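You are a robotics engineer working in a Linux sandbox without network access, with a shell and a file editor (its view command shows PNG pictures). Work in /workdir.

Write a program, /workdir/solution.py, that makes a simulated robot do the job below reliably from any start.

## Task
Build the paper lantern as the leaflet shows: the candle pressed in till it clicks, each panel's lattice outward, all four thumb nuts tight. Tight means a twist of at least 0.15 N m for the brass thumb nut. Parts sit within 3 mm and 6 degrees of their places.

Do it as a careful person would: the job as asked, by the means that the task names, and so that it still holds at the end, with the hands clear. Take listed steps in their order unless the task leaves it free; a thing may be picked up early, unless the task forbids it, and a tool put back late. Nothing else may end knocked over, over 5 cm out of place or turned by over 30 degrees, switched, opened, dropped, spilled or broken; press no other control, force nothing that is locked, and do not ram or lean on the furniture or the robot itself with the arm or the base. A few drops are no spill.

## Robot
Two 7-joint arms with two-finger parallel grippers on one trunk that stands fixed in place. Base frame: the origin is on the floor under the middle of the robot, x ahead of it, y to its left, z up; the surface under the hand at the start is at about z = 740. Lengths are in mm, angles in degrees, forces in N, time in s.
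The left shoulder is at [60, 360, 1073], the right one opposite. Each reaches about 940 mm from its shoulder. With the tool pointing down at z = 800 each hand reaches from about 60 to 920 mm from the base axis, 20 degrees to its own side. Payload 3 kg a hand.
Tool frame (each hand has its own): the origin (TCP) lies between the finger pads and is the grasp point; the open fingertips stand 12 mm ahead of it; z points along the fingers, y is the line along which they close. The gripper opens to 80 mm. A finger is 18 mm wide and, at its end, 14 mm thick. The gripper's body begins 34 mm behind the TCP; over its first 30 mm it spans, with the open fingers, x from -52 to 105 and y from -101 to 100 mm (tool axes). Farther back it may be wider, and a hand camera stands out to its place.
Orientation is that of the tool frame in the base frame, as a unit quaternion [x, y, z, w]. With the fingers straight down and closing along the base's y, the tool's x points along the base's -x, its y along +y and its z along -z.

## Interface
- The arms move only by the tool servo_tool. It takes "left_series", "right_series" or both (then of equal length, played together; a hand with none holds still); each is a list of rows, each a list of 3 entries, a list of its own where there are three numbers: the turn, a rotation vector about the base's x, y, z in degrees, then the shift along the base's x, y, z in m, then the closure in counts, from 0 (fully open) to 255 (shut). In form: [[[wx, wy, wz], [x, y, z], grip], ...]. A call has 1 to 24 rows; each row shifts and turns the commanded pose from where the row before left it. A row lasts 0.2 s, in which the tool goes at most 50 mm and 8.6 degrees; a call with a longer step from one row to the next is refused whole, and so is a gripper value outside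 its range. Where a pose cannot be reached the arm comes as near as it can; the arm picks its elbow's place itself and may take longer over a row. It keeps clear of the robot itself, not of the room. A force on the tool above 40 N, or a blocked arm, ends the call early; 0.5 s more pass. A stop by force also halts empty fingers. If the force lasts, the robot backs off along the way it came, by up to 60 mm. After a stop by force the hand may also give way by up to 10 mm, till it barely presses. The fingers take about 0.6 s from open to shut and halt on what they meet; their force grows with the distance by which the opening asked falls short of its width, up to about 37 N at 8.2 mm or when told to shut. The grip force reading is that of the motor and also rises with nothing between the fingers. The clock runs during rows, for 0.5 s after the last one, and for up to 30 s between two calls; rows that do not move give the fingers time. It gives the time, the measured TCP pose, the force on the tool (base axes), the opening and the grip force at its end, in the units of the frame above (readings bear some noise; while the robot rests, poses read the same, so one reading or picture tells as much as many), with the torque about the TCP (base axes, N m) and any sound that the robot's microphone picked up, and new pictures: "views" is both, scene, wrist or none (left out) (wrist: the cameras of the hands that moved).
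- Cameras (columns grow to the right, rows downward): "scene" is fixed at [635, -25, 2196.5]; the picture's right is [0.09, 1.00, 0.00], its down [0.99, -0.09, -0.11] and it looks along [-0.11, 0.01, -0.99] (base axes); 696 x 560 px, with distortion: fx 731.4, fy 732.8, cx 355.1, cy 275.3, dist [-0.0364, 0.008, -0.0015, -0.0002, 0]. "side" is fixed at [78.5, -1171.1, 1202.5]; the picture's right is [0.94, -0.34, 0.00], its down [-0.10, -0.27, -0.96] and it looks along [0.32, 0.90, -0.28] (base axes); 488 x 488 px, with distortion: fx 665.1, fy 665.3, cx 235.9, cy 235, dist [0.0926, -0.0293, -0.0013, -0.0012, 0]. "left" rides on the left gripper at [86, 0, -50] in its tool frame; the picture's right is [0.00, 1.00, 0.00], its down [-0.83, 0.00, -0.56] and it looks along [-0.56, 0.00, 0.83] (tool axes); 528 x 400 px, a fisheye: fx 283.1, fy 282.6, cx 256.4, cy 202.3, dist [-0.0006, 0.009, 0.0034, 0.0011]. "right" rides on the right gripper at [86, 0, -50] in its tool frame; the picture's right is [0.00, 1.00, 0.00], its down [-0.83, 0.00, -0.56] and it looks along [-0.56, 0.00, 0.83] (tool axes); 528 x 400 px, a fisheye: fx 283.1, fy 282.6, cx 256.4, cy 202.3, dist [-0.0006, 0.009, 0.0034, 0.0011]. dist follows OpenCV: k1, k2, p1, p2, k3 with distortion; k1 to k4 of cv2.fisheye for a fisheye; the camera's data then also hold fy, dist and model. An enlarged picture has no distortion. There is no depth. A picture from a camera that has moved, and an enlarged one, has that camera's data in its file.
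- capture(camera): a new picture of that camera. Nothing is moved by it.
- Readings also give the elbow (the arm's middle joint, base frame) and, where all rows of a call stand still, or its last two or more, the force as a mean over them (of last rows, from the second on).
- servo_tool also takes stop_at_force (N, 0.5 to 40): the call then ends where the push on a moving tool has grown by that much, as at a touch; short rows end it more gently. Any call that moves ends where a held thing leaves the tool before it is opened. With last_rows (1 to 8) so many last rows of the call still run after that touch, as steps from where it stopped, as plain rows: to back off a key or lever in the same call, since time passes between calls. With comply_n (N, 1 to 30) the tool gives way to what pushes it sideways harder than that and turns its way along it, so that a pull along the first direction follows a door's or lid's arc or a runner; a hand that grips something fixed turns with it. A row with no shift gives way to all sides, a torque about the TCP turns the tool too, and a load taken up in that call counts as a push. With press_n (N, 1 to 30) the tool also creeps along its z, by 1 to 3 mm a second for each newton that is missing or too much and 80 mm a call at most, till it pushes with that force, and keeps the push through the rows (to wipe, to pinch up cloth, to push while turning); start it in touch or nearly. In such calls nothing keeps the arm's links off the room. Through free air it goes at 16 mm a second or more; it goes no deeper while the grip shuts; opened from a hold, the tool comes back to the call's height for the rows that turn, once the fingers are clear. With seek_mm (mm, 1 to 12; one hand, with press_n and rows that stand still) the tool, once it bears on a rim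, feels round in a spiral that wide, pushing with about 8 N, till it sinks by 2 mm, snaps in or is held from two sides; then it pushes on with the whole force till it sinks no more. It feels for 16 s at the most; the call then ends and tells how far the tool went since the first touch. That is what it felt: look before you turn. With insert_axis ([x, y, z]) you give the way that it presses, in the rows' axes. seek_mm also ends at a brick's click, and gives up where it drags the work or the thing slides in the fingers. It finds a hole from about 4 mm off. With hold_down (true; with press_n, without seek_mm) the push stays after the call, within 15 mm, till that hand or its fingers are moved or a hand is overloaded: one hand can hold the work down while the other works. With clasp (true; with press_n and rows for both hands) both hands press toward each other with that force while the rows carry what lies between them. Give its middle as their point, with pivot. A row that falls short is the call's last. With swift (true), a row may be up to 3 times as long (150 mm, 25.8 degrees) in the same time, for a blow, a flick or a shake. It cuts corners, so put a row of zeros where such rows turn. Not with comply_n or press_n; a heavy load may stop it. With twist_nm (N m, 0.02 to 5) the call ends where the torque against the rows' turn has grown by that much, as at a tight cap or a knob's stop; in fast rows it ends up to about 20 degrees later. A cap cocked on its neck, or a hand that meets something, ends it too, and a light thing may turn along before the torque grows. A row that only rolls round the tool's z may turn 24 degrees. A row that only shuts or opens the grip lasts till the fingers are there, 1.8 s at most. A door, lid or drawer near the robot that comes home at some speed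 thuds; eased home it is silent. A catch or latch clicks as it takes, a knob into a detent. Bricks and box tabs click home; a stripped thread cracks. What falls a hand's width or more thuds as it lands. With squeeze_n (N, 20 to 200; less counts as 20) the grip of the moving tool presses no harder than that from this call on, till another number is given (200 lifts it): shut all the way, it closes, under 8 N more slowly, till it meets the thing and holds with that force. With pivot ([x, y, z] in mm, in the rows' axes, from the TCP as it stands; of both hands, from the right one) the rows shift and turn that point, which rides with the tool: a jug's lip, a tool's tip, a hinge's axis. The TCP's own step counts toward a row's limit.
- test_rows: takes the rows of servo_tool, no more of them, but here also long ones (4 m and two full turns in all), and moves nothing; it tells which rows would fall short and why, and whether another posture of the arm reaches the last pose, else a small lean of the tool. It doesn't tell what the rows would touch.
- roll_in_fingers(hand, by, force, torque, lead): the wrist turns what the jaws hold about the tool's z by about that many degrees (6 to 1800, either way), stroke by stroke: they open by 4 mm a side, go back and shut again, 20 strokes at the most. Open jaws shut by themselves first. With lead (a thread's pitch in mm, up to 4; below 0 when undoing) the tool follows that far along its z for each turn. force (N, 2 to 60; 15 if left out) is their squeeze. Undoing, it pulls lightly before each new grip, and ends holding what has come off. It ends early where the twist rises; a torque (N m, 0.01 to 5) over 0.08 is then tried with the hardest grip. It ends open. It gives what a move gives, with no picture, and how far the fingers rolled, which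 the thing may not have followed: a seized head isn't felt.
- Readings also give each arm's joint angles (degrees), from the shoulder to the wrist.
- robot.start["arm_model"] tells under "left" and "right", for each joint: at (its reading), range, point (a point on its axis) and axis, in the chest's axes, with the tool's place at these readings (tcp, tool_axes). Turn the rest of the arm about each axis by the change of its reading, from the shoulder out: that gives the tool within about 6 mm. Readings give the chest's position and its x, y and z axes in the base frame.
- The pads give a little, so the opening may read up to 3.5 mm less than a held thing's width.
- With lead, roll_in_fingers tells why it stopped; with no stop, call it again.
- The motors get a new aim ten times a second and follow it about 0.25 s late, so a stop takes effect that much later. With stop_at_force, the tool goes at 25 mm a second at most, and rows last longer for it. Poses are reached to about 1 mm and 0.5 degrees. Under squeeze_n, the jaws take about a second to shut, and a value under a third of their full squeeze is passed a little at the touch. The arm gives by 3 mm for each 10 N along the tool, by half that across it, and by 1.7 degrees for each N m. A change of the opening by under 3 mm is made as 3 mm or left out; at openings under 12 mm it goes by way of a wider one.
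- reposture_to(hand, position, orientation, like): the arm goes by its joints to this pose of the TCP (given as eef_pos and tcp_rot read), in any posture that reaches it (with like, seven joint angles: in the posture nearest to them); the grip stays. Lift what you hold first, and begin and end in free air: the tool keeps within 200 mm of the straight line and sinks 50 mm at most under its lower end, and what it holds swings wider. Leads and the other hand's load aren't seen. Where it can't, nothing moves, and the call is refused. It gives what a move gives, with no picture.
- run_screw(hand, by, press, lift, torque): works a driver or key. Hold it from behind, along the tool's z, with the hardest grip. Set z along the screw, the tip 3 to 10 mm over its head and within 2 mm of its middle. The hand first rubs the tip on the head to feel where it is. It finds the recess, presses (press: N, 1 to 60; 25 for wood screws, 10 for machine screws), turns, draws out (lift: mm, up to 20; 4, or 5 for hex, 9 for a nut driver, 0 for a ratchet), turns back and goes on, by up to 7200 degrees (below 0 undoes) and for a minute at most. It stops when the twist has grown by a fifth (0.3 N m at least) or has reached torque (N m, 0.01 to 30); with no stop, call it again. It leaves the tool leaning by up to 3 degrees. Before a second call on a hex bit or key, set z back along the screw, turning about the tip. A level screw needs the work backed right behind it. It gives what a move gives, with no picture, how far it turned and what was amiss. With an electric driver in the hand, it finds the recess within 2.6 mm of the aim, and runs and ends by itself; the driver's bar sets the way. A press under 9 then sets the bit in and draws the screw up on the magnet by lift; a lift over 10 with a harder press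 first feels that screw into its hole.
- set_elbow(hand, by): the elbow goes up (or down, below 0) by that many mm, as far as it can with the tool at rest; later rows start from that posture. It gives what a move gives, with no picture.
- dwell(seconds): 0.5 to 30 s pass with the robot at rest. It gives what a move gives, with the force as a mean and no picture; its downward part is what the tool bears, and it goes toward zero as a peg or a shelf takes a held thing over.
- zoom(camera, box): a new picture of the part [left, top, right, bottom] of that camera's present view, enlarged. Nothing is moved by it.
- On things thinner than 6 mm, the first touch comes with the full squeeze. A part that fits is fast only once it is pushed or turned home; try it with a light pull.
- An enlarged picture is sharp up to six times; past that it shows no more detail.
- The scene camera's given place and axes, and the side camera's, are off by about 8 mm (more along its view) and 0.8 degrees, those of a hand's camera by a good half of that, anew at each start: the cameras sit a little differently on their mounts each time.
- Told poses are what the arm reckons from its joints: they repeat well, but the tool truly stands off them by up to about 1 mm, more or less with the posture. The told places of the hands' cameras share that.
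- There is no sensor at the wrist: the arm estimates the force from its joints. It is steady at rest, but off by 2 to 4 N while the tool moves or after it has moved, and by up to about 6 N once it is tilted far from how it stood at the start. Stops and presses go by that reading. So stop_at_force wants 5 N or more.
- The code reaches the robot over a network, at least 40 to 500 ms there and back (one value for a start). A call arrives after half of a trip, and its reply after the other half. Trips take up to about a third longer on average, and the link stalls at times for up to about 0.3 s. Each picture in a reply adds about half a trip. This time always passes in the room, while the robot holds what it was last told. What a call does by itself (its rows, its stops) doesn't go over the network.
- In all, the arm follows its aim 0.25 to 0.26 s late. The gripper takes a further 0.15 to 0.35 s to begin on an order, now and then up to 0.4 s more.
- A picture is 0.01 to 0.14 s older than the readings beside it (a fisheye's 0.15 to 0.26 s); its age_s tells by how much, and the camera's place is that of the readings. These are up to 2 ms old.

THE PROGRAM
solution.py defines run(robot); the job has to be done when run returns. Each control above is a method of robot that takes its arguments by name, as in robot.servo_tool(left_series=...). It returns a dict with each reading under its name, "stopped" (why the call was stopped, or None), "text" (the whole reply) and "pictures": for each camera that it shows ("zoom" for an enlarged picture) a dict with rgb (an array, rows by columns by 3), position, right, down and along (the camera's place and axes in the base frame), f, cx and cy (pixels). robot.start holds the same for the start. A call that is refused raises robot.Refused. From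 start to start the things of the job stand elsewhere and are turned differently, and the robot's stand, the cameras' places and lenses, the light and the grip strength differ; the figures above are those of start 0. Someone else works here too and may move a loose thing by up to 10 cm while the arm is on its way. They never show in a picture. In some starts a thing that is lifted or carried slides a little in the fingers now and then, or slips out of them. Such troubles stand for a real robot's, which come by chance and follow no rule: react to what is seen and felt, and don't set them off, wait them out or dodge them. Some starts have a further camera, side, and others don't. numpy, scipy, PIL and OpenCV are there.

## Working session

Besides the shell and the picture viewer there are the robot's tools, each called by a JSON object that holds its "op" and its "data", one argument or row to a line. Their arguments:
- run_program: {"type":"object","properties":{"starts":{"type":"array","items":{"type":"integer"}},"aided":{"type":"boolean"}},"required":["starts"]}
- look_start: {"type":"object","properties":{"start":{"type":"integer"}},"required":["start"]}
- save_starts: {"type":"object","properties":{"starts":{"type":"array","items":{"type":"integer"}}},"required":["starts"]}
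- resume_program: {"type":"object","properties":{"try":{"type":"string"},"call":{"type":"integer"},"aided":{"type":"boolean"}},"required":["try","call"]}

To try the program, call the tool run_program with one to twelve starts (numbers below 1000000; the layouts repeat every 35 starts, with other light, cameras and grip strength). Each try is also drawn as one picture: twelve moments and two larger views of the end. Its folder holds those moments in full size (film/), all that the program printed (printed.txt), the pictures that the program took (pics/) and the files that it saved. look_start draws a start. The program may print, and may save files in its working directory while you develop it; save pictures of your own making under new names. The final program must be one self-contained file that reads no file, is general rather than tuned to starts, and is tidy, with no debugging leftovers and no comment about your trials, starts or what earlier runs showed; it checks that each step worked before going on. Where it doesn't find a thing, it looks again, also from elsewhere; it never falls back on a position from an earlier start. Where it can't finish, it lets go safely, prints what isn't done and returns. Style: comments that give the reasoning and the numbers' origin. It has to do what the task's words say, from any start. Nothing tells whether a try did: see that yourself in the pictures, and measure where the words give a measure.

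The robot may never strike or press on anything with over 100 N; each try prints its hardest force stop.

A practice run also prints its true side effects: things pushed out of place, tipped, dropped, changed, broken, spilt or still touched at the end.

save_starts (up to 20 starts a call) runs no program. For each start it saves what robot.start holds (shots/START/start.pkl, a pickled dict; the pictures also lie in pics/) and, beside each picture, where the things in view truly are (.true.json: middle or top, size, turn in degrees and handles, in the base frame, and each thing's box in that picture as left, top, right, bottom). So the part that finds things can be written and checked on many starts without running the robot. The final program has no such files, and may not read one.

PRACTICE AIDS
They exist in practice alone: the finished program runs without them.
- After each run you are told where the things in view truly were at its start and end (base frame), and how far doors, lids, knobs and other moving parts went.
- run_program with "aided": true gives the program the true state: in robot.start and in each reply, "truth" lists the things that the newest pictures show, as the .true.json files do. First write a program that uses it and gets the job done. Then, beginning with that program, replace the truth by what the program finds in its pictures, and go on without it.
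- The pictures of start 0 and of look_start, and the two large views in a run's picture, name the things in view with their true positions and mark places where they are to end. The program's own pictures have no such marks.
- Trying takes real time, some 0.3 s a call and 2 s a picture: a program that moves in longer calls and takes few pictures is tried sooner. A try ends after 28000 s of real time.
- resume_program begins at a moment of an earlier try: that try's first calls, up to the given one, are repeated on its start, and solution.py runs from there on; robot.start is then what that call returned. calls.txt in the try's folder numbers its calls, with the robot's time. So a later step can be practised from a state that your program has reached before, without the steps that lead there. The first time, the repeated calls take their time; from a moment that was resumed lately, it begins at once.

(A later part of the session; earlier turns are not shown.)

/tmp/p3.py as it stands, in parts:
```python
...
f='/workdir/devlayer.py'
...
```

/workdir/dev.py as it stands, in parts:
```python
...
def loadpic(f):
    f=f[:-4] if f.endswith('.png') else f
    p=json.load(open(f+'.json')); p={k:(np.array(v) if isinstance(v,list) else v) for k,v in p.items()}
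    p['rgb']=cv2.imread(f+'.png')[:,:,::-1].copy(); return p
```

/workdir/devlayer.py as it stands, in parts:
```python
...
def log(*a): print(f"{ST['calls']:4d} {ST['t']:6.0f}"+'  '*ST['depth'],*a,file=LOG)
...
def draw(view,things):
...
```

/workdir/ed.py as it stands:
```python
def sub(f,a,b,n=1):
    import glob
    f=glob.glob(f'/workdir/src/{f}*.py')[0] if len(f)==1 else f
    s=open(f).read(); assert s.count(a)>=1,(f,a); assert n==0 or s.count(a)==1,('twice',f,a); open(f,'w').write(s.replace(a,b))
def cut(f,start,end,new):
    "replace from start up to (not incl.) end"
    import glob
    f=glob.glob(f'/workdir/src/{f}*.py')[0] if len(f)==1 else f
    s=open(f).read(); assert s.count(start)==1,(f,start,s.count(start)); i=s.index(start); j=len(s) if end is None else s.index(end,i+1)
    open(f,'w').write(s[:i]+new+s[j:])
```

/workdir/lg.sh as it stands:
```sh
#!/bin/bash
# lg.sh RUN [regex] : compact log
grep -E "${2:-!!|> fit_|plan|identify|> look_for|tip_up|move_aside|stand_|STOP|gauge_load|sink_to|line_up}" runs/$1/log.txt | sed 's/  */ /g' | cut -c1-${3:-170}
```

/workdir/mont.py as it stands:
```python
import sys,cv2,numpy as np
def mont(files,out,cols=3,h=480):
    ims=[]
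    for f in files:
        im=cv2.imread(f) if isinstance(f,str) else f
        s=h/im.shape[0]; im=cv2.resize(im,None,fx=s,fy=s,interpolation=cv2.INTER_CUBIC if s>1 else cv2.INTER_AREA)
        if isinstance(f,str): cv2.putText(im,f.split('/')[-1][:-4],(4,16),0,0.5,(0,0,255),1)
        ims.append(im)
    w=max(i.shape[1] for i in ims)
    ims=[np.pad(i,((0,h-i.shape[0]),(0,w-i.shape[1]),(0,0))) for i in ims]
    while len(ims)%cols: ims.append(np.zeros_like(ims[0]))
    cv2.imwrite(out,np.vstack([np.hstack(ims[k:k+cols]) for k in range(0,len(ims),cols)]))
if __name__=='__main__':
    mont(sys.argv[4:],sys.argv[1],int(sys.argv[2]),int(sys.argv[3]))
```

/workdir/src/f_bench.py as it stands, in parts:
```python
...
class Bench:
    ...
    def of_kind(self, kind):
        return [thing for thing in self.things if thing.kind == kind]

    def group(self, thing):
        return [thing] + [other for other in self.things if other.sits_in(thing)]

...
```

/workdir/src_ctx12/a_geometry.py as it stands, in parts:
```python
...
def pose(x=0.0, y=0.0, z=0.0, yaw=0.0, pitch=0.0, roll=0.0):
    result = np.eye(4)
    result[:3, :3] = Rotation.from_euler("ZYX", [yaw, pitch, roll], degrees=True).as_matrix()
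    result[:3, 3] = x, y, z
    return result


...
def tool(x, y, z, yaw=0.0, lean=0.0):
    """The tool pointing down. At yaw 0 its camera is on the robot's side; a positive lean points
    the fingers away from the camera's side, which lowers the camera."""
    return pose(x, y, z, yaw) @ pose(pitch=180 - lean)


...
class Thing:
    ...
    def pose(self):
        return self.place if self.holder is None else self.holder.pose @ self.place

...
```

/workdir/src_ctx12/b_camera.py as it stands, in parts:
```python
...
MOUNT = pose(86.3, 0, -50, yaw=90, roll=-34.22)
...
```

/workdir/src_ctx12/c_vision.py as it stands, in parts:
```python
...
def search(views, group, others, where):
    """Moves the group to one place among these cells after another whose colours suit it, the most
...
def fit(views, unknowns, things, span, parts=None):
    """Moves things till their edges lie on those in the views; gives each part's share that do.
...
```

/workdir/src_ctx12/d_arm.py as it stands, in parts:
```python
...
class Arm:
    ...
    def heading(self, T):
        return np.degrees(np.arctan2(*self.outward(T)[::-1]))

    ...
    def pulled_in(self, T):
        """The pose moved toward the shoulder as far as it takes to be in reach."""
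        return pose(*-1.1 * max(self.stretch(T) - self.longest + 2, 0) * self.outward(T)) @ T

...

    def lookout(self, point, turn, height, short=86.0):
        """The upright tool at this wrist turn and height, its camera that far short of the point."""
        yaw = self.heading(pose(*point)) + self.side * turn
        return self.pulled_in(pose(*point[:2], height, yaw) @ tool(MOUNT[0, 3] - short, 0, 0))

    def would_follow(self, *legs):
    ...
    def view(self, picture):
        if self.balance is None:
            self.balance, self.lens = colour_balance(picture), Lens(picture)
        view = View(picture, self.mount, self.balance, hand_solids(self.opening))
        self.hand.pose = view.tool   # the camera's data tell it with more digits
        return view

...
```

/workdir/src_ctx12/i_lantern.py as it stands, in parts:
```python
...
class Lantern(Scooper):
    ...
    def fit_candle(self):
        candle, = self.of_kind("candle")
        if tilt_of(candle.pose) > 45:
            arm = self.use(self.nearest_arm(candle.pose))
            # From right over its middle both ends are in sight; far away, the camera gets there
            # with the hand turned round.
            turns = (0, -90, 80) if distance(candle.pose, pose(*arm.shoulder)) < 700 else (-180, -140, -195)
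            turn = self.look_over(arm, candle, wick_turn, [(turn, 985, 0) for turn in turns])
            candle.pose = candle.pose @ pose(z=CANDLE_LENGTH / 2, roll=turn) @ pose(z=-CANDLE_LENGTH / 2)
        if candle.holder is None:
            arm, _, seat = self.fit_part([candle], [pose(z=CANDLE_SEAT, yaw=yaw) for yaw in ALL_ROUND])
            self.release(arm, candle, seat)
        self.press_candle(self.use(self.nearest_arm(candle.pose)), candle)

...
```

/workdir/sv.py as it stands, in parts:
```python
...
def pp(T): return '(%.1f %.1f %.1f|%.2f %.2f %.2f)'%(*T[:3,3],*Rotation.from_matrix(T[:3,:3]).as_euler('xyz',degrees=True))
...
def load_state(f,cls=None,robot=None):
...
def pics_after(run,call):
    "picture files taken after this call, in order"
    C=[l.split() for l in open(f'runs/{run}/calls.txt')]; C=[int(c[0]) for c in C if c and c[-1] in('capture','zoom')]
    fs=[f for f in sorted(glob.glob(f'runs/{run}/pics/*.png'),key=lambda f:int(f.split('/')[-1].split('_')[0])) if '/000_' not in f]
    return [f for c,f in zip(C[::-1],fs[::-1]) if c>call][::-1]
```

{"op": "resume_program", "data": {
  "try": "056_start95",
  "call": 97
}}

```text
start 95: the program ran to its end; ended at 341 s after 62 calls; force stops 0; side effects: none; picture: runs/057_start95/film.png
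truly, at the start (base frame, mm): lantern base middle [714.0, -30.0, 760.0], turned 92.0 degrees; lantern post middle [786.0, -188.0, 835.0], turned 6.0 degrees; paper panel middle [644.0, 151.0, 812.0], turned -59.0 degrees; lantern post middle [792.0, -248.0, 835.0], turned -84.0 degrees; paper panel middle [682.0, 174.0, 812.0], turned -59.0 degrees; lantern post middle [852.0, -242.0, 835.0], turned 96.0 degrees; paper panel middle [712.0, 193.0, 812.0], turned -59.0 degrees; lantern post middle [846.0, -182.0, 835.0], turned -174.0 degrees; paper panel middle [750.0, 216.0, 812.0], turned -59.0 degrees; lantern top frame middle [783.0, 381.0, 747.0], turned 90.0 degrees; candle middle [840.0, -101.0, 758.0], turned -167.0 degrees; brass thumb nut middle [545.0, -256.0, 748.0], turned 176.0 degrees; brass thumb nut middle [661.0, -382.0, 748.0], turned 65.0 degrees; brass thumb nut middle [787.0, -362.0, 748.0], turned 31.0 degrees; brass thumb nut middle [510.0, -93.0, 748.0], turned 40.0 degrees; panel stand middle [697.0, 184.0, 753.0], turned -59.0 degrees
truly, at the end (base frame, mm): lantern base middle [455.0, 79.0, 760.0], turned 55.0 degrees; lantern post middle [791.0, -226.0, 835.0], turned 6.0 degrees; paper panel middle [644.0, 151.0, 812.0], turned -59.0 degrees; lantern post middle [802.0, -284.0, 835.0], turned -80.0 degrees; paper panel middle [682.0, 174.0, 812.0], turned -59.0 degrees; lantern post middle [860.0, -273.0, 835.0], turned 101.0 degrees; paper panel middle [712.0, 193.0, 812.0], turned -59.0 degrees; lantern post middle [849.0, -215.0, 835.0], turned -169.0 degrees; paper panel middle [750.0, 216.0, 812.0], turned -59.0 degrees; lantern top frame middle [783.0, 381.0, 747.0], turned 90.0 degrees; candle middle [455.0, 79.0, 800.0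], turned 173.0 degrees; brass thumb nut middle [545.0, -256.0, 748.0], turned 176.0 degrees; brass thumb nut middle [661.0, -382.0, 748.0], turned 65.0 degrees; brass thumb nut middle [787.0, -362.0, 748.0], turned 31.0 degrees; brass thumb nut middle [510.0, -93.0, 748.0], turned 40.0 degrees; panel stand middle [697.0, 184.0, 753.0], turned -59.0 degrees
Setback: the candle has been moved
Setback: the views don't tell which way round the candle is
1 62
```

```bash
cd /workdir; sed 's/  */ /g' runs/057_start95/log.txt | cut -c1-180 | grep -vE 'steer|joints' | head -60; ls runs/057_start95/*.jpg
```

```text
 0 0 > fit_candle 
 0 0 > look_over right candle(812.3 -110.4 758.0|12.8 90.0 0.0) 
 3 224 fit 1 candle:0.97 | candle(0.6 2.2 1.1|0.0 0.0 -0.1) 
 3 224 wick_turn candle(812.8 -108.1 758.0|12.9 90.0 0.0) => 0
 3 224 look_over => 0
 3 224 !! plan no grip takes the candle to its place
 3 224 > move_aside 
 3 224 !! plan no grip takes the candle to its place
 4 224 plan => right candle(812.8 -108.1 758.0|12.9 90.0 0.0) grip(-1.0 0.0 27.2|0.0 75.0 0.0)c6.9 seat(385.0 -211.4 758.0|24.6 90.0 0.0)
 8 236 fit 1 candle:0.30 | candle(1.1 -2.7 11.9|-0.0 0.0 0.8) f8_0
 8 236 > find_again right candle(812.8 -108.1 758.0|12.9 90.0 0.0)
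 10 239 search candle(865.7 -103.3 758.0|19.6 90.0 0.0) 0.66
 10 239 fit 1 candle:0.93 | candle(-0.0 1.7 2.6|-0.0 0.0 7.6) 
 10 239 !! move_aside the candle has been moved
 10 239 > fit_candle 
 10 239 > look_over right candle(867.5 -100.8 758.0|12.0 90.0 0.0) 
 12 246 fit 1 candle:0.84 | candle(0.6 1.5 0.8|-0.0 0.0 0.4) 
 12 246 wick_turn candle(867.9 -99.2 758.0|11.6 90.0 0.0) => None
 14 248 fit 1 candle:0.99 | candle(0.7 0.5 0.4|0.0 0.0 -0.2) 
 14 248 wick_turn candle(868.3 -98.7 758.0|11.8 90.0 0.0) => None
 16 250 fit 1 candle:0.94 | candle(0.6 -0.7 -0.4|-0.0 0.0 0.1) 
 16 250 wick_turn candle(868.0 -99.5 758.0|11.6 90.0 0.0) => None
 16 250 !! look_over the views don't tell which way round the candle is
 16 250 > fit_candle 
 16 250 > look_over right candle(868.0 -99.5 758.0|11.6 90.0 0.0) 
 18 252 fit 1 candle:0.91 | candle(0.5 0.5 -0.2|0.0 0.0 -0.2) 
 18 252 wick_turn candle(867.8 -99.1 758.0|11.8 90.0 0.0) => 0
 18 252 look_over => 0
 18 252 !! plan no grip takes the candle to its place
 18 252 > move_aside 
 18 252 !! plan no grip takes the candle to its place
 19 252 plan => right candle(867.8 -99.1 758.0|11.8 90.0 0.0) grip(-0.9 0.0 10.0|0.0 60.0 0.0)c10.9 seat(584.2 -164.6 758.0|20.4 90.0 0.0)
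 23 263 fit 1 candle:0.81 | candle(1.8 0.2 0.3|-0.0 0.0 0.0) 
 23 263 > grasp right candle(868.0 -98.8 758.0|11.8 90.0 0.0) grip(-0.9 0.0 10.0|0.0 60.0 0.0)c10.9
 26 270 shut 35.0 24.3
 26 270 grasp => [ 0. -0. 1.]
 28 271 fit 1 candle:0.55 | candle(1.5 -0.4 3.2|-0.0 0.8 -0.1) f28_1
 28 271 fit 1 candle:0.91 | candle(4.1 -0.8 11.3|-0.0 -1.2 -0.1) 
 28 271 fit 1 candle:0.44 | candle(-2.6 0.2 2.6|0.0 -0.2 0.0) f28_2
 28 271 fit 1 candle:0.12 | candle(-0.0 -0.2 -1.7|-0.1 0.4 -0.0) f28_3
 28 271 fit 1 candle:0.07 | candle(-3.4 0.0 0.4|-0.0 -0.5 -0.0) f28_4
 28 271 gauge_load right candle(875.6 -80.6 778.8|14.5 88.9 2.0) => 0.91
 28 271 > put right candle(875.6 -80.6 778.8|14.5 88.9 2.0) seat(584.2 -164.6 758.0|20.4 90.0 0.0)
 28 271 > lower right candle(875.6 -80.6 778.8|14.5 88.9 2.0) seat(584.2 -164.6 758.0|20.4 90.0 0.0) 0 0 False
 31 281 touch stopped in row 12 F [-1.5, -0.8, 0.5] T [0.06, -0.14, 0.14] o 35.0
 31 281 sink_to right (582.5 -164.4 758.6|-159.7 28.8 180.0) 6 => 1.94
 31 281 lower => True
 31 281 > release right candle(584.8 -164.8 755.0|12.2 89.7 -8.6) seat(584.2 -164.6 758.0|20.4 90.0 0.0)
 34 288 > fit_candle 
 34 288 > look_over right candle(584.2 -164.6 758.0|20.4 90.0 0.0) 
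 36 290 fit 1 candle:0.47 | candle(0.3 -3.6 -1.0|0.0 0.0 -1.4) f36_5
 36 290 > find_again right candle(584.2 -164.6 758.0|20.4 90.0 0.0)
 38 292 search candle(574.9 -173.4 758.0|22.1 90.0 0.0) 0.73
 38 292 fit 1 candle:1.00 | candle(0.0 0.5 1.3|-0.0 0.0 0.7) 
 38 292 wick_turn candle(576.0 -172.4 758.0|21.4 90.0 0.0) => None
 40 296 fit 1 candle:1.00 | candle(0.5 1.7 1.7|0.0 0.0 -0.4) 
 40 296 wick_turn candle(576.9 -170.2 758.0|21.8 90.0 0.0) => 0
 40 296 look_over => 0
 41 296 plan => right candle(576.9 -170.2 758.0|21.8 90.0 0.0) grip(-1.0 0.0 35.0|180.0 45.0 180.0)c0.0 seat(456.5 78.1 772.5|70.1 0.0 0.0)
 44 303 fit 1 candle:0.99 | candle(-0.1 0.3 -1.5|0.0 0.0 -0.0) 
runs/057_start95/f28_1.jpg
runs/057_start95/f28_2.jpg
runs/057_start95/f28_3.jpg
runs/057_start95/f28_4.jpg
runs/057_start95/f36_5.jpg
runs/057_start95/f8_0.jpg
```

```bash
cd /workdir; python3 - <<'E'
from sv import *
from mont import mont
fs=pics_after('057_start95',97); print(len(fs),[f.split('/')[-1] for f in fs[:14]])
mont([fs[k] for k in (0,1,3,4,5,6,9,11)],'m.png',4,300)
E
```

```text
16 ['127_zoom.png', '133_zoom.png', '135_right.png', '137_zoom.png', '139_zoom.png', '142_zoom.png', '144_zoom.png', '149_zoom.png', '155_zoom.png', '164_zoom.png', '166_right.png', '168_zoom.png', '173_zoom.png', '178_zoom.png']
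```

View /workdir/m.png

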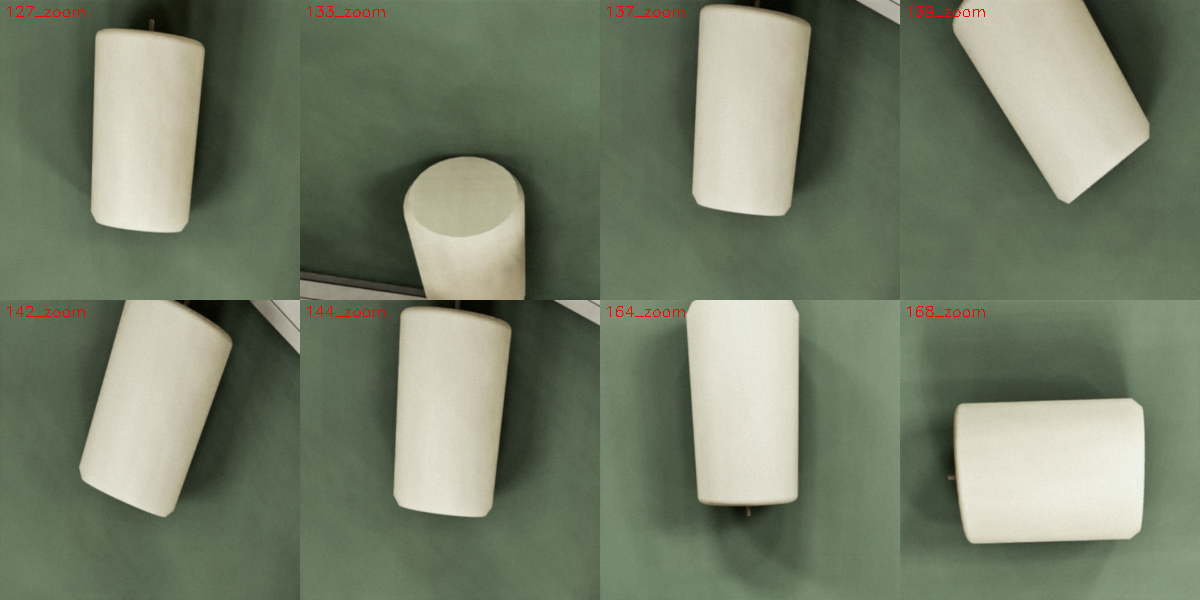

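```bash
cd /workdir; cat > /tmp/p.py <<'E'
from ed import *
sub('d','''    def lookout(self, point, turn, height, short=86.0):
        """The upright tool at this wrist turn and height, its camera that far short of the point."""
        yaw = self.heading(pose(*point)) + self.side * turn
        return self.pulled_in(pose(*point[:2], height, yaw) @ tool(MOUNT[0, 3] - short, 0, 0))
''','''    def lookout(self, point, turn, height, short=86.0, lean=0.0):
        """The tool at this wrist turn and height, its camera that far short of the point."""
        yaw, leaning = self.heading(pose(*point)) + self.side * turn, tool(0, 0, 0, 0, lean)
        return self.pulled_in(pose(*point[:2], height, yaw) @ pose(-(leaning @ MOUNT)[0, 3] - short) @ leaning)
''')
sub('i','''            # From right over its middle both ends are in sight; far away, the camera gets there
            # with the hand turned round.''','''            # From right over its middle both ends are in sight, if the hand leans back; far away,
            # the camera gets there with the hand turned round.''')
sub('i','[(turn, 985, 0) for turn in turns]','[(turn, 975, 0, -15) for turn in turns]')
E
python3 /tmp/p.py; python3 - <<'E'
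from sv import *
b=load_state('runs/056_start95/step97.pkl'); a=b.arms[0]
for l in ((0,985,0),(0,975,0,-15),(-180,975,0,-15)):
    T=a.lookout(np.array([600,-100,758]),*l); print(pp(T),pp(T@MOUNT), (T@MOUNT)[:3,2])
E
grep -nE "lattice_turn|!!|look_over" runs/044_start77/log.txt | sed 's/  */ /g' | cut -c1-150 | grep -B6 -A3 "don't tell" | head -40; grep -c . runs/044_start81/log.txt; ./lg.sh 044_start81 '!!|> fit_candle|> press|sink_to|line_up|gauge_load|STOP|lower =>' 150 | head -40
```

```text
(677.8 -62.6 985.0|180.00 0.00 -154.29) (600.0 -100.0 1035.0|145.78 0.00 115.71) [ 0.51  0.24 -0.83]
(663.4 -69.5 975.0|180.00 -15.00 -154.29) (600.0 -100.0 1045.6|160.78 0.00 115.71) [ 0.3   0.14 -0.94]
(536.6 -130.5 975.0|180.00 -15.00 25.71) (600.0 -100.0 1045.6|160.78 0.00 -64.29) [-0.3  -0.14 -0.94]
321: 258 433 lattice_turn panel(658.1 254.2 748.0|-115.2 0.0 1.9) => 0
322: 258 433 lattice_turn panel(694.5 237.3 748.0|-115.1 0.0 -2.0) => None
323: 258 433 > look_over left panel(585.8 288.0 748.0|-115.2 0.0 2.1) 
325: 260 435 lattice_turn panel(585.5 287.4 748.0|-115.1 0.0 1.9) => None
327: 262 439 lattice_turn panel(585.3 287.6 748.0|-115.4 0.0 1.9) => None
329: 264 444 lattice_turn panel(585.0 286.8 748.0|-115.0 0.0 1.9) => None
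330: 264 444 !! look_over the views don't tell which way round the panel is
334: 266 448 lattice_turn panel(585.6 287.4 748.0|-115.4 0.0 2.1) => None
335: 266 448 lattice_turn panel(621.7 270.4 748.0|-115.4 0.0 -1.9) => 0
336: 266 448 lattice_turn panel(657.7 253.3 748.0|-115.3 0.0 1.8) => 0
337: 266 448 lattice_turn panel(693.9 236.2 748.0|-115.2 0.0 -2.0) => None
338: 266 448 > look_over left panel(585.6 287.4 748.0|-115.4 0.0 2.1) 
340: 268 450 lattice_turn panel(585.7 287.8 748.0|-114.8 0.0 1.9) => None
342: 270 454 lattice_turn panel(585.4 288.3 748.0|-115.4 0.0 1.9) => None
344: 272 459 lattice_turn panel(585.0 287.0 748.0|-114.9 0.0 1.9) => None
345: 272 459 !! look_over the views don't tell which way round the panel is
349: 274 463 lattice_turn panel(586.0 287.6 748.0|-115.4 0.0 2.1) => None
350: 274 463 lattice_turn panel(622.0 270.6 748.0|-115.4 0.0 -1.8) => 0
351: 274 463 lattice_turn panel(658.0 253.5 748.0|-115.3 0.0 1.9) => 0
959
 55 109 gauge_load left base(437.1 -70.8 764.4|-22.4 0.1 -0.0) => 0.87
 58 115 sink_to left (440.0 -69.4 778.5|86.2 -0.1 180.0) 6 => 4.22
 58 115 lower => True
 84 165 > fit_candle 
 87 173 !! plan no grip takes the candle to its place
 98 187 gauge_load right candle(494.9 -367.5 779.6|-178.3 89.8 -166.3) => 1.00
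 101 193 sink_to right (440.3 -369.9 754.3|178.6 0.1 180.0) 6 => 4.27
 101 193 lower => True
 104 199 > fit_candle 
 112 208 !! fit_candle the candle has been moved
 113 211 > fit_candle 
 125 226 gauge_load right candle(397.7 -444.6 779.6|9.6 89.1 0.2) => 1.00
 127 232 line_up right candle(440.5 -68.1 799.4|56.4 -0.2 -0.1) seat(441.8 -68.7 772.5|55.9 0.0 0.0) => True True
 131 237 sink_to right (441.2 -69.4 801.9|-124.6 44.2 179.3) 6 => 12.41
 132 239 sink_to right (441.2 -69.4 801.9|-124.6 44.2 179.3) 16 => 5.31
 133 241 lower => False
 135 246 gauge_load right candle(423.9 27.3 989.8|55.9 65.4 -0.3) => 1.00
 137 249 line_up right candle(442.2 -65.2 799.4|56.0 0.1 0.2) seat(442.2 -67.6 772.5|55.8 0.0 0.0) => True True
 144 257 sink_to right (441.8 -68.2 801.8|-124.7 45.4 179.3) 6 => 13.30
 145 259 sink_to right (441.8 -68.2 801.8|-124.7 45.4 179.3) 16 => 12.90
 146 260 lower => False
 148 263 gauge_load right candle(425.6 27.5 990.4|55.7 65.0 -0.8) => 0.97
 150 266 line_up right candle(443.6 -65.1 799.1|55.6 0.2 -0.3) seat(442.4 -67.9 772.5|55.8 0.0 0.0) => True True
 154 272 sink_to right (442.4 -67.9 801.7|-124.7 45.2 179.3) 6 => 13.58
 155 273 sink_to right (442.4 -67.9 801.7|-124.7 45.2 179.3) 16 => 13.38
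 156 274 lower => False
 158 278 gauge_load right candle(425.2 26.2 990.5|56.2 65.5 -0.3) => 0.97
 160 281 line_up right candle(443.0 -65.7 799.7|55.7 0.2 -0.0) seat(442.9 -67.2 772.5|55.8 0.0 0.0) => True True
 166 288 sink_to right (441.7 -68.9 801.7|-124.6 45.1 179.4) 6 => 11.12
 167 290 sink_to right (441.7 -68.9 801.7|-124.6 45.1 179.4) 16 => 5.72
 168 292 lower => False
 170 295 gauge_load right candle(425.9 27.7 991.3|56.0 66.5 0.1) => 1.00
 172 298 line_up right candle(443.5 -64.6 799.3|55.9 0.3 0.1) seat(442.7 -67.4 772.5|55.8 0.0 0.0) => True True
 178 306 sink_to right (441.3 -67.6 801.6|-124.7 46.4 179.4) 6 => 13.33
 179 307 sink_to right (441.3 -67.6 801.6|-124.7 46.4 179.4) 16 => 13.13
 180 309 lower => False
 182 312 gauge_load right candle(426.0 26.3 991.4|56.0 66.3 -0.4) => 1.00
 184 315 line_up right candle(443.5 -65.4 800.2|55.6 0.2 0.2) seat(442.7 -67.1 772.5|55.9 0.0 0.0) => True True
 191 323 sink_to right (443.0 -68.5 801.5|-124.6 46.1 179.3) 6 => 13.40
 192 325 sink_to right (443.0 -68.5 801.5|-124.6 46.1 179.3) 16 => 13.20
```

```bash
cd /workdir; awk '$1>=113 && $1<=146' runs/044_start81/log.txt | sed 's/  */ /g' | cut -c1-190 | grep -v joints; ./lg.sh 044_start81 '!!|> fit_candle|> press|lower =>|heard' 100 | sed -n 8,40p | tr '\n' ';'; python3 - <<'E'
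from sv import *
from mont import mont
fs=pics_after('044_start81',122); print([f.split('/')[-1] for f in fs[:6]])
mont(fs[:6],'m.png',3,380)
E
```

```text
 113 211 > fit_candle 
 113 211 > look_over right candle(396.1 -445.4 758.0|8.5 90.0 0.0) 
 115 213 fit 1 candle:0.88 | candle(1.2 0.2 2.8|0.0 0.0 -0.2) 
 115 213 wick_turn candle(398.9 -444.7 758.0|8.7 90.0 0.0) => 0
 115 213 look_over => 0
 116 213 plan => right candle(398.9 -444.7 758.0|8.7 90.0 0.0) grip(-1.0 0.0 35.0|180.0 45.0 180.0)c0.0 seat(439.5 -69.8 772.5|56.4 0.0 0.0)
 119 218 fit 1 candle:0.90 | candle(1.7 0.6 -1.5|-0.0 0.0 0.1) 
 119 218 > grasp right candle(397.4 -444.3 758.0|8.6 90.0 0.0) grip(-1.0 0.0 35.0|180.0 45.0 180.0)c0.0
 121 221 steer 2 miss [-0.03 -0.22 -0.86] lag [ 0.68 0.33 -0.1 ] q7 8.8 -20 stretch 464
 123 224 shut 35.7 24.0
 123 224 grasp => [0. 0. 1.]
 125 226 fit 1 candle:1.00 | candle(0.7 -0.4 1.1|0.0 -0.8 -0.5) 
 125 226 gauge_load right candle(397.7 -444.6 779.6|9.6 89.1 0.2) => 1.00
 125 226 > put right candle(397.7 -444.6 779.6|9.6 89.1 0.2) seat(439.5 -69.8 772.5|56.4 0.0 0.0)
 125 226 > lower right candle(397.7 -444.6 779.6|9.6 89.1 0.2) seat(439.5 -69.8 772.5|56.4 0.0 0.0) 0 0 False
 127 232 fit 1 candle:0.90 base:0.88 | base(0.7 2.4 -1.9|-0.4 0.0 0.0) 
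 127 232 line_up right candle(440.5 -68.1 799.4|56.4 -0.2 -0.1) seat(441.8 -68.7 772.5|55.9 0.0 0.0) => True True
 130 235 steer 3 miss [-0.01 0.21 -0.21] lag [-0.2 0.16 0.28] q7 -173.8 -19 stretch 310
 131 237 touch stopped in row 6 ( F [-2.4, -0.1, 1.0] T [0.1, 0.02, -0.18] o 35.7
 131 237 sink_to right (441.2 -69.4 801.9|-124.6 44.2 179.3) 6 => 12.41
 132 239 touch stopped in row 8 ( F [-3.4, -0.1, 3.8] T [0.06, 0.17, -0.34] o 35.7
 132 239 sink_to right (441.2 -69.4 801.9|-124.6 44.2 179.3) 16 => 5.31
 133 241 lower => False
 133 241 > lower right candle(441.5 -68.8 799.6|55.9 -0.1 -0.1) seat(441.8 -68.7 772.5|55.9 0.0 0.0) 0 0 True
 135 246 fit 1 candle:1.00 | candle(-0.8 0.1 0.1|0.0 1.2 0.1) 
 135 246 gauge_load right candle(423.9 27.3 989.8|55.9 65.4 -0.3) => 1.00
 137 249 fit 1 candle:0.79 base:0.88 | base(-0.5 1.1 -1.3|-0.1 0.0 0.0) 
 137 249 line_up right candle(442.2 -65.2 799.4|56.0 0.1 0.2) seat(442.2 -67.6 772.5|55.8 0.0 0.0) => True True
 143 255 steer 6 miss [0.19 0.36 0. ] lag [ 0.5 -1.49 0.52] q7 -136.9 -19 stretch 310
 144 257 touch stopped in row 7 ( F [-1.9, -0.7, 0.0] T [0.17, -0.08, -0.03] o 35.6
 144 257 sink_to right (441.8 -68.2 801.8|-124.7 45.4 179.3) 6 => 13.30
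 145 259 touch stopped in row 5 ( F [-4.0, 0.4, 0.8] T [-0.1, -0.16, -0.2] o 35.6
 145 259 sink_to right (441.8 -68.2 801.8|-124.7 45.4 179.3) 16 => 12.90
 146 260 lower => False
 146 260 > lower right candle(442.6 -68.1 800.6|56.0 -0.1 0.2) seat(442.2 -67.6 772.5|55.8 0.0 0.0) 1 0 True
 133 241 lower => False; 146 260 lower => False; 156 274 lower => False; 168 292 lower => False; 180 309 lower => False; 193 326 lower => False; 196 336 lower => True; 198 339 !! put the candle doesn't go into its place; 199 342 > fit_candle ; 213 361 STOP stopped in row 3 (right hand): the held thing left the tool; the commanded pose is now; 213 361 !! lower the right arm was stopped on its way: stopped in row 3 (right hand): the held thin; 213 361 !! put the candle has slipped from the fingers; 227 389 > fit_candle ; 249 427 lower => False; 262 445 lower => False; 275 462 lower => False; 288 481 lower => False; 301 499 lower => False; 310 514 lower => False; 313 524 lower => True; 315 527 !! put the candle doesn't go into its place; 316 530 > fit_candle ; 340 568 lower => True; 342 570 > press_candle right candle(442.4 -68.7 772.5|116.8 0.0 0.0); 348 583 STOP stopped in row 12 (right hand): the force on the tool passed its limit at 40 N (the re; 372 619 lower => True; 398 652 lower => True; 424 686 !! fit_post the post did not lie in the fingers as it should; 446 720 lower => True; 474 758 lower => False; 487 772 lower => False; 498 784 lower => False; 511 798 lower => False;['149_zoom.png', '152_zoom.png', '161_zoom.png', '163_zoom.png', '175_zoom.png', '177_zoom.png']
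```

View /workdir/m.png

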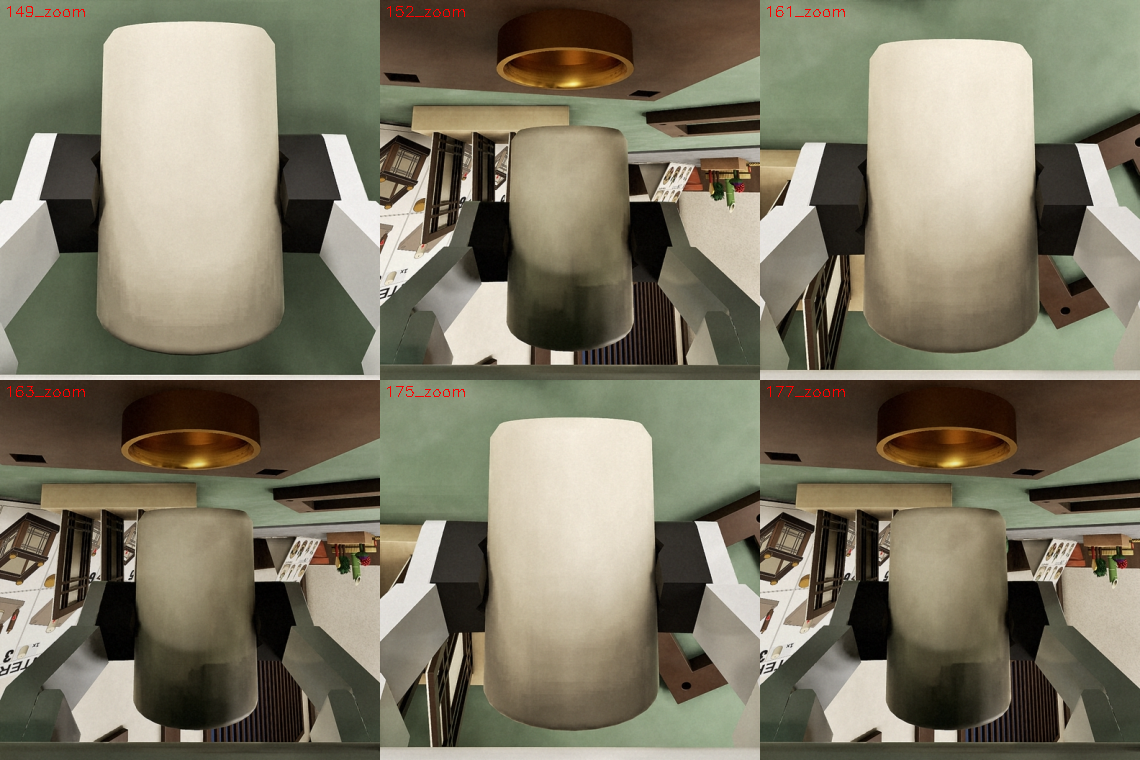

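```bash
cd /workdir; cat > t_lo.py <<'E'
import sys,re,glob,collections
for d in sorted(sum([glob.glob(f'runs/{b}_*') for b in sys.argv[1:]],[])):
    k=None; S=collections.defaultdict(str); last=''
    for l in open(d+'/log.txt'):
        m=re.search(r'> lower \w+ (\w+)\(.*seat\(\S+ \S+ (\S+)\|',l)
        if m: k=m.group(1)+('' if float(m.group(2))>769 else '*'); last=''
        m=re.search(r'sink_to .* => (\S+)',l)
        if m: last=m.group(1)
        m=re.search(r'line_up .* => (\w)\w+ (\w)',l)
        if m and 'F' in m.groups(): last=''.join(m.groups())
        if 'lower => True' in l: S[k]+='.'
        if 'lower => False' in l: S[k]+=f'[{last[:4]}]'
    print(d[5:],' '.join(f'{k}{v}' for k,v in S.items() if '[' in v))
E
python3 t_lo.py 044 056
```

```text
044_start74 None.[5.30].[TF].............
044_start75 
044_start76 None.........[136.][135.][19.1][135.][135.][134.]..[FT].....
044_start77 None..[TF]..[TF][TF][TF][TF]...........
044_start78 None.......[133.]..........
044_start79 
044_start80 
044_start81 None..[5.31][12.9][13.3][5.72][13.1][13.2].[12.5][12.5][12.8][5.28][12.6][5.39].....[21.7][21.6][21.6][21.5][21.6]...........
044_start82 
044_start83 None...............[0.98][0.88]..[19.6][15.9][14.1][13.4][12.8][14.2]..............
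044_start84 
044_start85 
056_start86 None........[134.]...........
056_start87 
056_start88 None.......[TF][TF][TF][TF]...........
056_start89 
056_start90 None....[TF][TF][22.1][21.9][TF][21.5].............
056_start91 
056_start92 None..[4.96]..............
056_start93 
056_start94 
056_start95 
056_start96 None...............[TF]...
056_start97 
```

```bash
cd /workdir; sed -i 's/r.> lower \\w+ (\\w+)\\(.\*seat\\(\\S+ \\S+ (\\S+)\\|.,l)/r"> lower \\w+ (\\w+)\\(.*seat\\(\\S+ \\S+ (\\S+)\\|",re.sub(" +"," ",l))/' t_lo.py; python3 t_lo.py 056 | grep '\['; n=$(grep -n "held thing left" runs/056_start90/log.txt | head -1 | cut -d: -f1); sed -n "$((n-12)),$((n+75))p" runs/056_start90/log.txt | sed 's/  */ /g' | cut -c1-165 | grep -vE "joints|touch"
```

```text
056_start86 panel[134.]....
056_start88 post...[TF][TF][TF][TF].
056_start90 post..[TF][TF][22.1][21.9][TF][21.5]..
056_start92 candle[4.96].
056_start96 nut..[TF]..
 165 297 groove_turn post(508.1 -179.5 770.0|42.4 -0.3 -0.1) => 0.00
 165 297 look_over => 0.00
 165 297 > fit_post 
 166 297 plan => right post(816.0 -198.8 768.0|-10.7 0.4 -0.0) grip(0.0 0.0 122.0|-90.0 0.0 180.0)c0.0 seat(510.5 -9.6 770.0|-136.1 0.0 0.0)
 169 301 fit 1 post:0.99 post stand:0.98 post:1.00 | post stand(0.2 0.1 -1.9|-0.1 0.0 0.0) post(0.4 0.3 -1.9|0.1 0.1 0.1) post(0.3 -0.0 -1.9|0.1 0.1 0.1) 
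 169 301 groove_turn post(816.2 -198.6 768.0|-10.2 0.1 0.1) => 90.00
 170 301 plan => right post(816.2 -198.6 768.0|79.8 -0.1 0.1) grip(0.0 0.0 122.0|180.0 0.0 180.0)c0.0 seat(593.8 -96.0 770.0|133.9 0.0 0.0)
 171 303 > grasp right post(816.2 -198.6 768.0|79.8 -0.1 0.1) grip(0.0 0.0 122.0|180.0 0.0 180.0)c0.0
 172 304 steer 1 miss [0.16 0.28 0.1 ] lag [0.68 0.52 0.5 ] q7 -63.0 -68 stretch 688
 174 308 shut 19.9 32.2
 174 308 grasp => [ 0. -0. 1.]
 175 309 STOP stopped in row 5 (right hand): the held thing left the tool; the commanded pose is now the measured one heard None
 175 309 !! fit_post the right arm was stopped on its way: stopped in row 5 (right hand): the held thing left the tool; the commanded pose is now the measured one
 177 312 > look_for post(815.8 -198.9 0.0|0.0 0.0 0.0)
 183 322 fit 3 post stand:0.83 post:0.84 | post stand(0.5 -0.3 -0.7|0.3 0.0 0.0) post(1.0 0.4 -0.7|1.0 0.0 0.0) 
 183 322 fit 3 panel stand:0.89 panel:0.54 panel:0.57 panel:0.59 panel:0.67 | panel stand(-0.6 4.5 -1.0|-0.4 0.0 0.0) panel(-0.5 4.9 -1.0|-0.4 0.0 2.7) panel(0.1 4.7
 183 322 fit 3 post:0.03 base:0.91 post:0.85 post:0.86 candle:0.66 | base(-1.0 1.8 -0.4|0.2 0.0 0.0) post(1.2 -2.0 -0.4|0.1 0.0 -0.1) f183_1
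 183 322 fit 3 post:0.84 post stand:0.86 post:0.88 | post stand(0.0 0.0 -0.9|-0.0 0.0 0.0) post(0.1 -0.3 -0.9|-2.2 0.1 -0.1) post(0.6 0.6 -0.9|0.7 0.0 0.0) 
 183 322 look_for => True
 183 322 > fit_post 
 184 322 plan => right post(816.8 -199.1 768.0|77.7 0.1 -0.1) grip(0.0 0.0 122.0|90.0 0.0 180.0)c0.0 seat(593.8 -96.0 770.0|133.9 0.0 0.0)
 187 331 fit 1 post:0.95 post stand:1.00 post:0.90 | post stand(-1.5 0.3 -1.6|-0.2 0.0 0.0) post(0.4 1.4 -1.6|-0.8 0.1 -0.2) post(-0.9 0.1 -1.6|0.1 -0.1 -0.2) 
 187 331 groove_turn post(815.2 -198.5 768.0|79.0 0.1 -0.2) => 0.00
 187 331 > grasp right post(815.2 -198.5 768.0|79.0 0.1 -0.2) grip(0.0 0.0 122.0|90.0 0.0 180.0)c0.0
 189 334 steer 2 miss [ 0.37 0.42 -0.7 ] lag [-0.38 0.66 -1.07] q7 23.2 23 stretch 684
 191 337 shut 19.9 31.9
 191 337 grasp => [-0. 0. 1.]
 193 339 fit 1 post:0.96 | post(-0.1 -1.7 -0.5|-0.0 0.1 0.3) 
 193 339 gauge_load right post(815.9 -198.2 791.6|78.8 0.2 0.3) => 0.96
 193 339 > put right post(815.9 -198.2 791.6|78.8 0.2 0.3) seat(593.8 -96.0 770.0|133.9 0.0 0.0)
 193 339 > lower right post(815.9 -198.2 791.6|78.8 0.2 0.3) seat(593.8 -96.0 770.0|133.9 0.0 0.0) 0 0 False
 195 342 fit 1 post:0.98 | post(0.0 -0.0 -0.3|0.0 0.0 0.1) 
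 195 342 fit 1 post:0.98 base:0.74 candle:0.95 | base(-0.6 -1.0 -0.9|-0.3 0.0 0.0) post(0.0 0.0 0.1|0.0 0.0 0.0) 
 195 342 line_up right post(593.3 -96.3 813.6|133.7 -0.2 0.2) seat(592.6 -96.8 770.0|133.6 0.0 0.0) => True True
 196 344 steer 1 miss [-1. 0.27 0.08] lag [-1.26 0.76 0.26] q7 -14.6 -17 stretch 508
 197 346 sink_to right (590.9 -98.5 916.2|-136.4 0.4 179.9) 6 => 0.22
 198 346 fit 1 post:0.98 | post(0.0 0.0 0.2|-0.0 -0.0 -0.1) 
 198 346 fit 1 post:0.96 base:0.52 candle:0.96 | base(1.0 -0.5 0.3|-0.2 0.0 0.0) post(-0.0 0.0 0.0|-0.0 0.0 -0.0) 
 198 346 line_up right post(593.1 -97.1 793.8|133.6 -0.2 0.1) seat(592.6 -96.8 770.0|133.6 0.0 0.0) => True False
 199 348 > find_again right base(507.8 -94.7 740.0|-46.4 0.0 0.0)
 201 350 search base(509.2 -95.3 740.0|-46.4 0.0 0.0) 0.69
 201 350 fit 1 base:0.85 post:0.96 post:0.79 candle:0.94 | base(-0.1 0.3 -0.7|0.6 0.0 0.0) 
 201 350 lower => False
 201 350 > lower right post(509.0 -93.7 997.6|120.6 -0.1 0.5) seat(594.1 -96.1 770.0|134.3 0.0 0.0) 0 0 True
 203 353 fit 1 post:0.99 | post(0.0 -0.0 -0.1|0.0 -0.0 0.1) 
 203 353 fit 1 post:0.96 base:0.77 candle:0.91 | base(-1.2 -1.1 -0.8|-0.6 0.0 0.0) post(0.0 0.0 0.0|0.0 0.0 -0.0) 
 203 353 line_up right post(594.8 -97.0 813.1|134.2 0.1 0.0) seat(592.5 -96.8 770.0|133.7 0.0 0.0) => True True
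 205 355 steer 2 miss [-0.26 0.44 -0.2 ] lag [-1.22 0.57 0.23] q7 -14.2 -17 stretch 506
 206 358 sink_to right (590.7 -98.6 916.1|-136.4 0.4 180.0) 6 => -0.40
 207 358 fit 1 post:0.99 | post(0.0 0.1 0.1|-0.0 -0.0 -0.1) 
 207 358 fit 1 post:0.96 base:0.54 candle:0.92 | base(0.5 -0.4 0.3|-0.2 0.0 0.0) post(-0.0 -0.1 -0.3|-0.0 0.0 -0.1) 
 207 358 line_up right post(591.5 -96.9 793.0|133.6 0.1 -0.1) seat(592.5 -96.8 770.0|133.7 0.0 0.0) => True False
 208 360 > find_again right base(507.7 -94.9 740.0|-46.3 0.0 0.0)
 210 362 search base(510.0 -95.3 740.0|-46.3 0.0 0.0) 0.69
 210 362 fit 1 base:0.88 post:0.95 post:0.81 candle:0.94 | base(-0.5 -0.2 -0.7|0.5 0.0 0.0) 
 210 362 lower => False
 210 362 > lower right post(509.2 -93.6 996.7|120.5 -0.0 0.1) seat(594.4 -96.2 770.0|134.2 0.0 0.0) 1 0 True
 212 365 fit 1 post:0.98 | post(0.0 -0.1 -0.1|0.0 0.0 0.1) 
 212 365 fit 1 post:0.98 base:0.73 candle:1.00 | base(-1.5 -1.3 -0.6|-0.9 0.0 0.0) post(0.0 -0.0 -0.0|0.0 -0.0 0.0) 
 212 365 line_up right post(595.3 -97.0 813.1|134.1 0.2 0.3) seat(592.3 -97.3 770.0|133.4 0.0 0.0) => True True
 213 366 steer 1 miss [-0.09 0.52 -0.71] lag [-1.17 0.29 -0.02] q7 -14.0 -17 stretch 506
 214 369 sink_to right (589.9 -98.3 916.5|-136.7 0.3 180.0) 6 => -0.98
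 215 369 fit 1 post:0.96 | post(0.0 0.2 0.5|0.0 -0.0 -0.0) 
 215 369 fit 1 post:0.96 base:0.56 candle:0.92 | base(0.6 -0.4 0.2|0.1 0.0 0.0) post(0.0 0.0 0.0|-0.0 -0.0 -0.0) 
 215 369 line_up right post(590.5 -97.3 793.3|133.6 0.1 0.2) seat(592.5 -97.9 770.0|133.4 0.0 0.0) => True True
 221 375 steer 6 miss [-0.43 -0.13 -0.27] lag [-1.12 -0.16 0.53] q7 -13.5 -17 stretch 504
 222 376 sink_to right (590.3 -98.7 886.9|-136.6 0.3 -180.0) 6 => 22.18
 223 378 lower => False
 223 378 > lower right post(591.9 -97.3 813.9|133.6 0.1 0.2) seat(592.5 -97.9 770.0|133.4 0.0 0.0) -1 0 True
 224 378 fit 1 post:0.96 | post(0.0 0.1 -0.5|-0.0 -0.0 0.2) 
 224 378 fit 1 post:0.95 base:0.72 candle:0.92 | base(-0.4 0.7 -0.9|0.2 0.0 0.0) post(0.0 -0.0 -0.0|-0.0 -0.0 0.0) 
 224 378 line_up right post(591.2 -97.1 812.8|133.6 0.1 0.4) seat(592.7 -96.9 770.0|133.6 0.0 0.0) => True True
 225 379 steer 1 miss [-0.93 -0.41 -0.43] lag [-0.28 0.36 0.2 ] q7 -14.3 -17 stretch 508
 226 382 sink_to right (591.6 -99.3 916.5|-136.4 0.5 -180.0) 6 => -0.08
 227 382 fit 1 post:0.98 | post(0.0 0.1 0.5|0.1 0.0 -0.0) 
 227 382 fit 1 post:0.98 base:0.58 candle:0.92 | base(0.5 -0.5 0.2|-0.1 0.0 0.0) post(0.0 0.0 0.0|0.1 -0.0 -0.0) 
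 227 382 line_up right post(593.5 -97.4 794.0|133.2 -0.3 -0.1) seat(592.7 -97.8 770.0|133.5 0.0 0.0) => True True
 230 385 steer 3 miss [0.03 0.08 0.75] lag [-0.39 0.42 0.82] q7 -14.0 -17 stretch 504
 231 386 sink_to right (591.7 -100.1 887.0|-136.6 0.5 -180.0) 6 => 21.93
 232 388 lower => False
 232 388 > lower right post(592.7 -98.6 814.5|133.2 -0.2 -0.2) seat(592.7 -97.8 770.0|133.5 0.0 0.0) 0 1 True
 233 388 fit 1 post:0.94 | post(-0.1 0.6 -0.1|-0.0 0.0 0.4) 
 233 388 fit 1 post:0.94 | post(-0.1 0.6 -0.1|-0.0 0.0 0.4) 
 233 388 fit 1 post:0.83 | post(-0.1 -1.6 0.5|-0.0 0.0 -1.3) 
```

```bash
cd /workdir; python3 - <<'E'
from sv import *
from mont import mont
b=load_state('runs/056_start90/step183.pkl'); a=b.arms[0]
ims=[]
post=[t for t in b.of_kind('post') if abs(t.pose[0,3]-816)<5][0]
for c,P in ((194,(593.3,-96.3,813.6)),(197,(593.1,-97.1,793.8))):
    f=pics_after('056_start90',c)[0]; v=a.view(loadpic(f)); post.holder=None; post.place=pose(*P,133.6)
    print(f,fit([v],[(b.base,(2,2,.4,0,0,1)),(post,(1,1,1,1,1,1))],b.things,4,[b.base,post]),pp(b.base.pose))
    ims+=[f,draw(v,b.things)]
mont(ims,'m.png',4,420)
E
./lg.sh 056_start88 'line_up|fit 1 post.*base' 150 | grep -B1 -E "True False" | head
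```

```text
runs/056_start90/pics/229_zoom.png [0.97 0.96] (508.9 -94.6 739.1|0.00 0.00 -45.67)
runs/056_start90/pics/232_zoom.png [0.99 0.96] (509.2 -94.5 738.8|0.00 0.00 -45.72)
 265 582 fit 1 post:0.97 base:0.53 post:0.84 candle:0.92 | base(-1.1 0.5 -1.0|0.9 0.0 0.0) post(0.0 -0.0 -0.0|-0.0 -0.0 0.0) 
 265 582 line_up right post(408.0 235.4 793.5|-119.5 -0.1 -0.1) seat(407.8 235.8 770.0|-119.5 0.0 0.0) => True False
--
 273 601 fit 1 post:0.98 base:0.49 post:0.81 candle:1.00 | base(-1.2 0.4 -0.9|0.8 0.0 0.0) post(-0.0 -0.0 -0.0|0.0 0.0 0.0) 
 273 601 line_up right post(407.2 235.5 793.8|-119.3 -0.1 -0.0) seat(407.6 236.0 770.0|-119.3 0.0 0.0) => True False
--
 281 618 fit 1 post:1.00 base:0.51 post:0.84 candle:0.92 | base(-1.0 0.5 -0.8|0.8 0.0 0.0) post(-0.0 -0.0 -0.0|0.0 0.0 0.0) 
 281 618 line_up right post(407.4 234.9 793.9|-119.4 0.1 -0.2) seat(407.6 235.8 770.0|-119.4 0.0 0.0) => True False
--
 289 636 fit 1 post:0.98 base:0.50 post:0.83 candle:0.96 | base(-0.8 0.2 -0.9|0.7 0.0 0.0) post(0.0 -0.0 -0.0|0.0 -0.0 0.0) 
```

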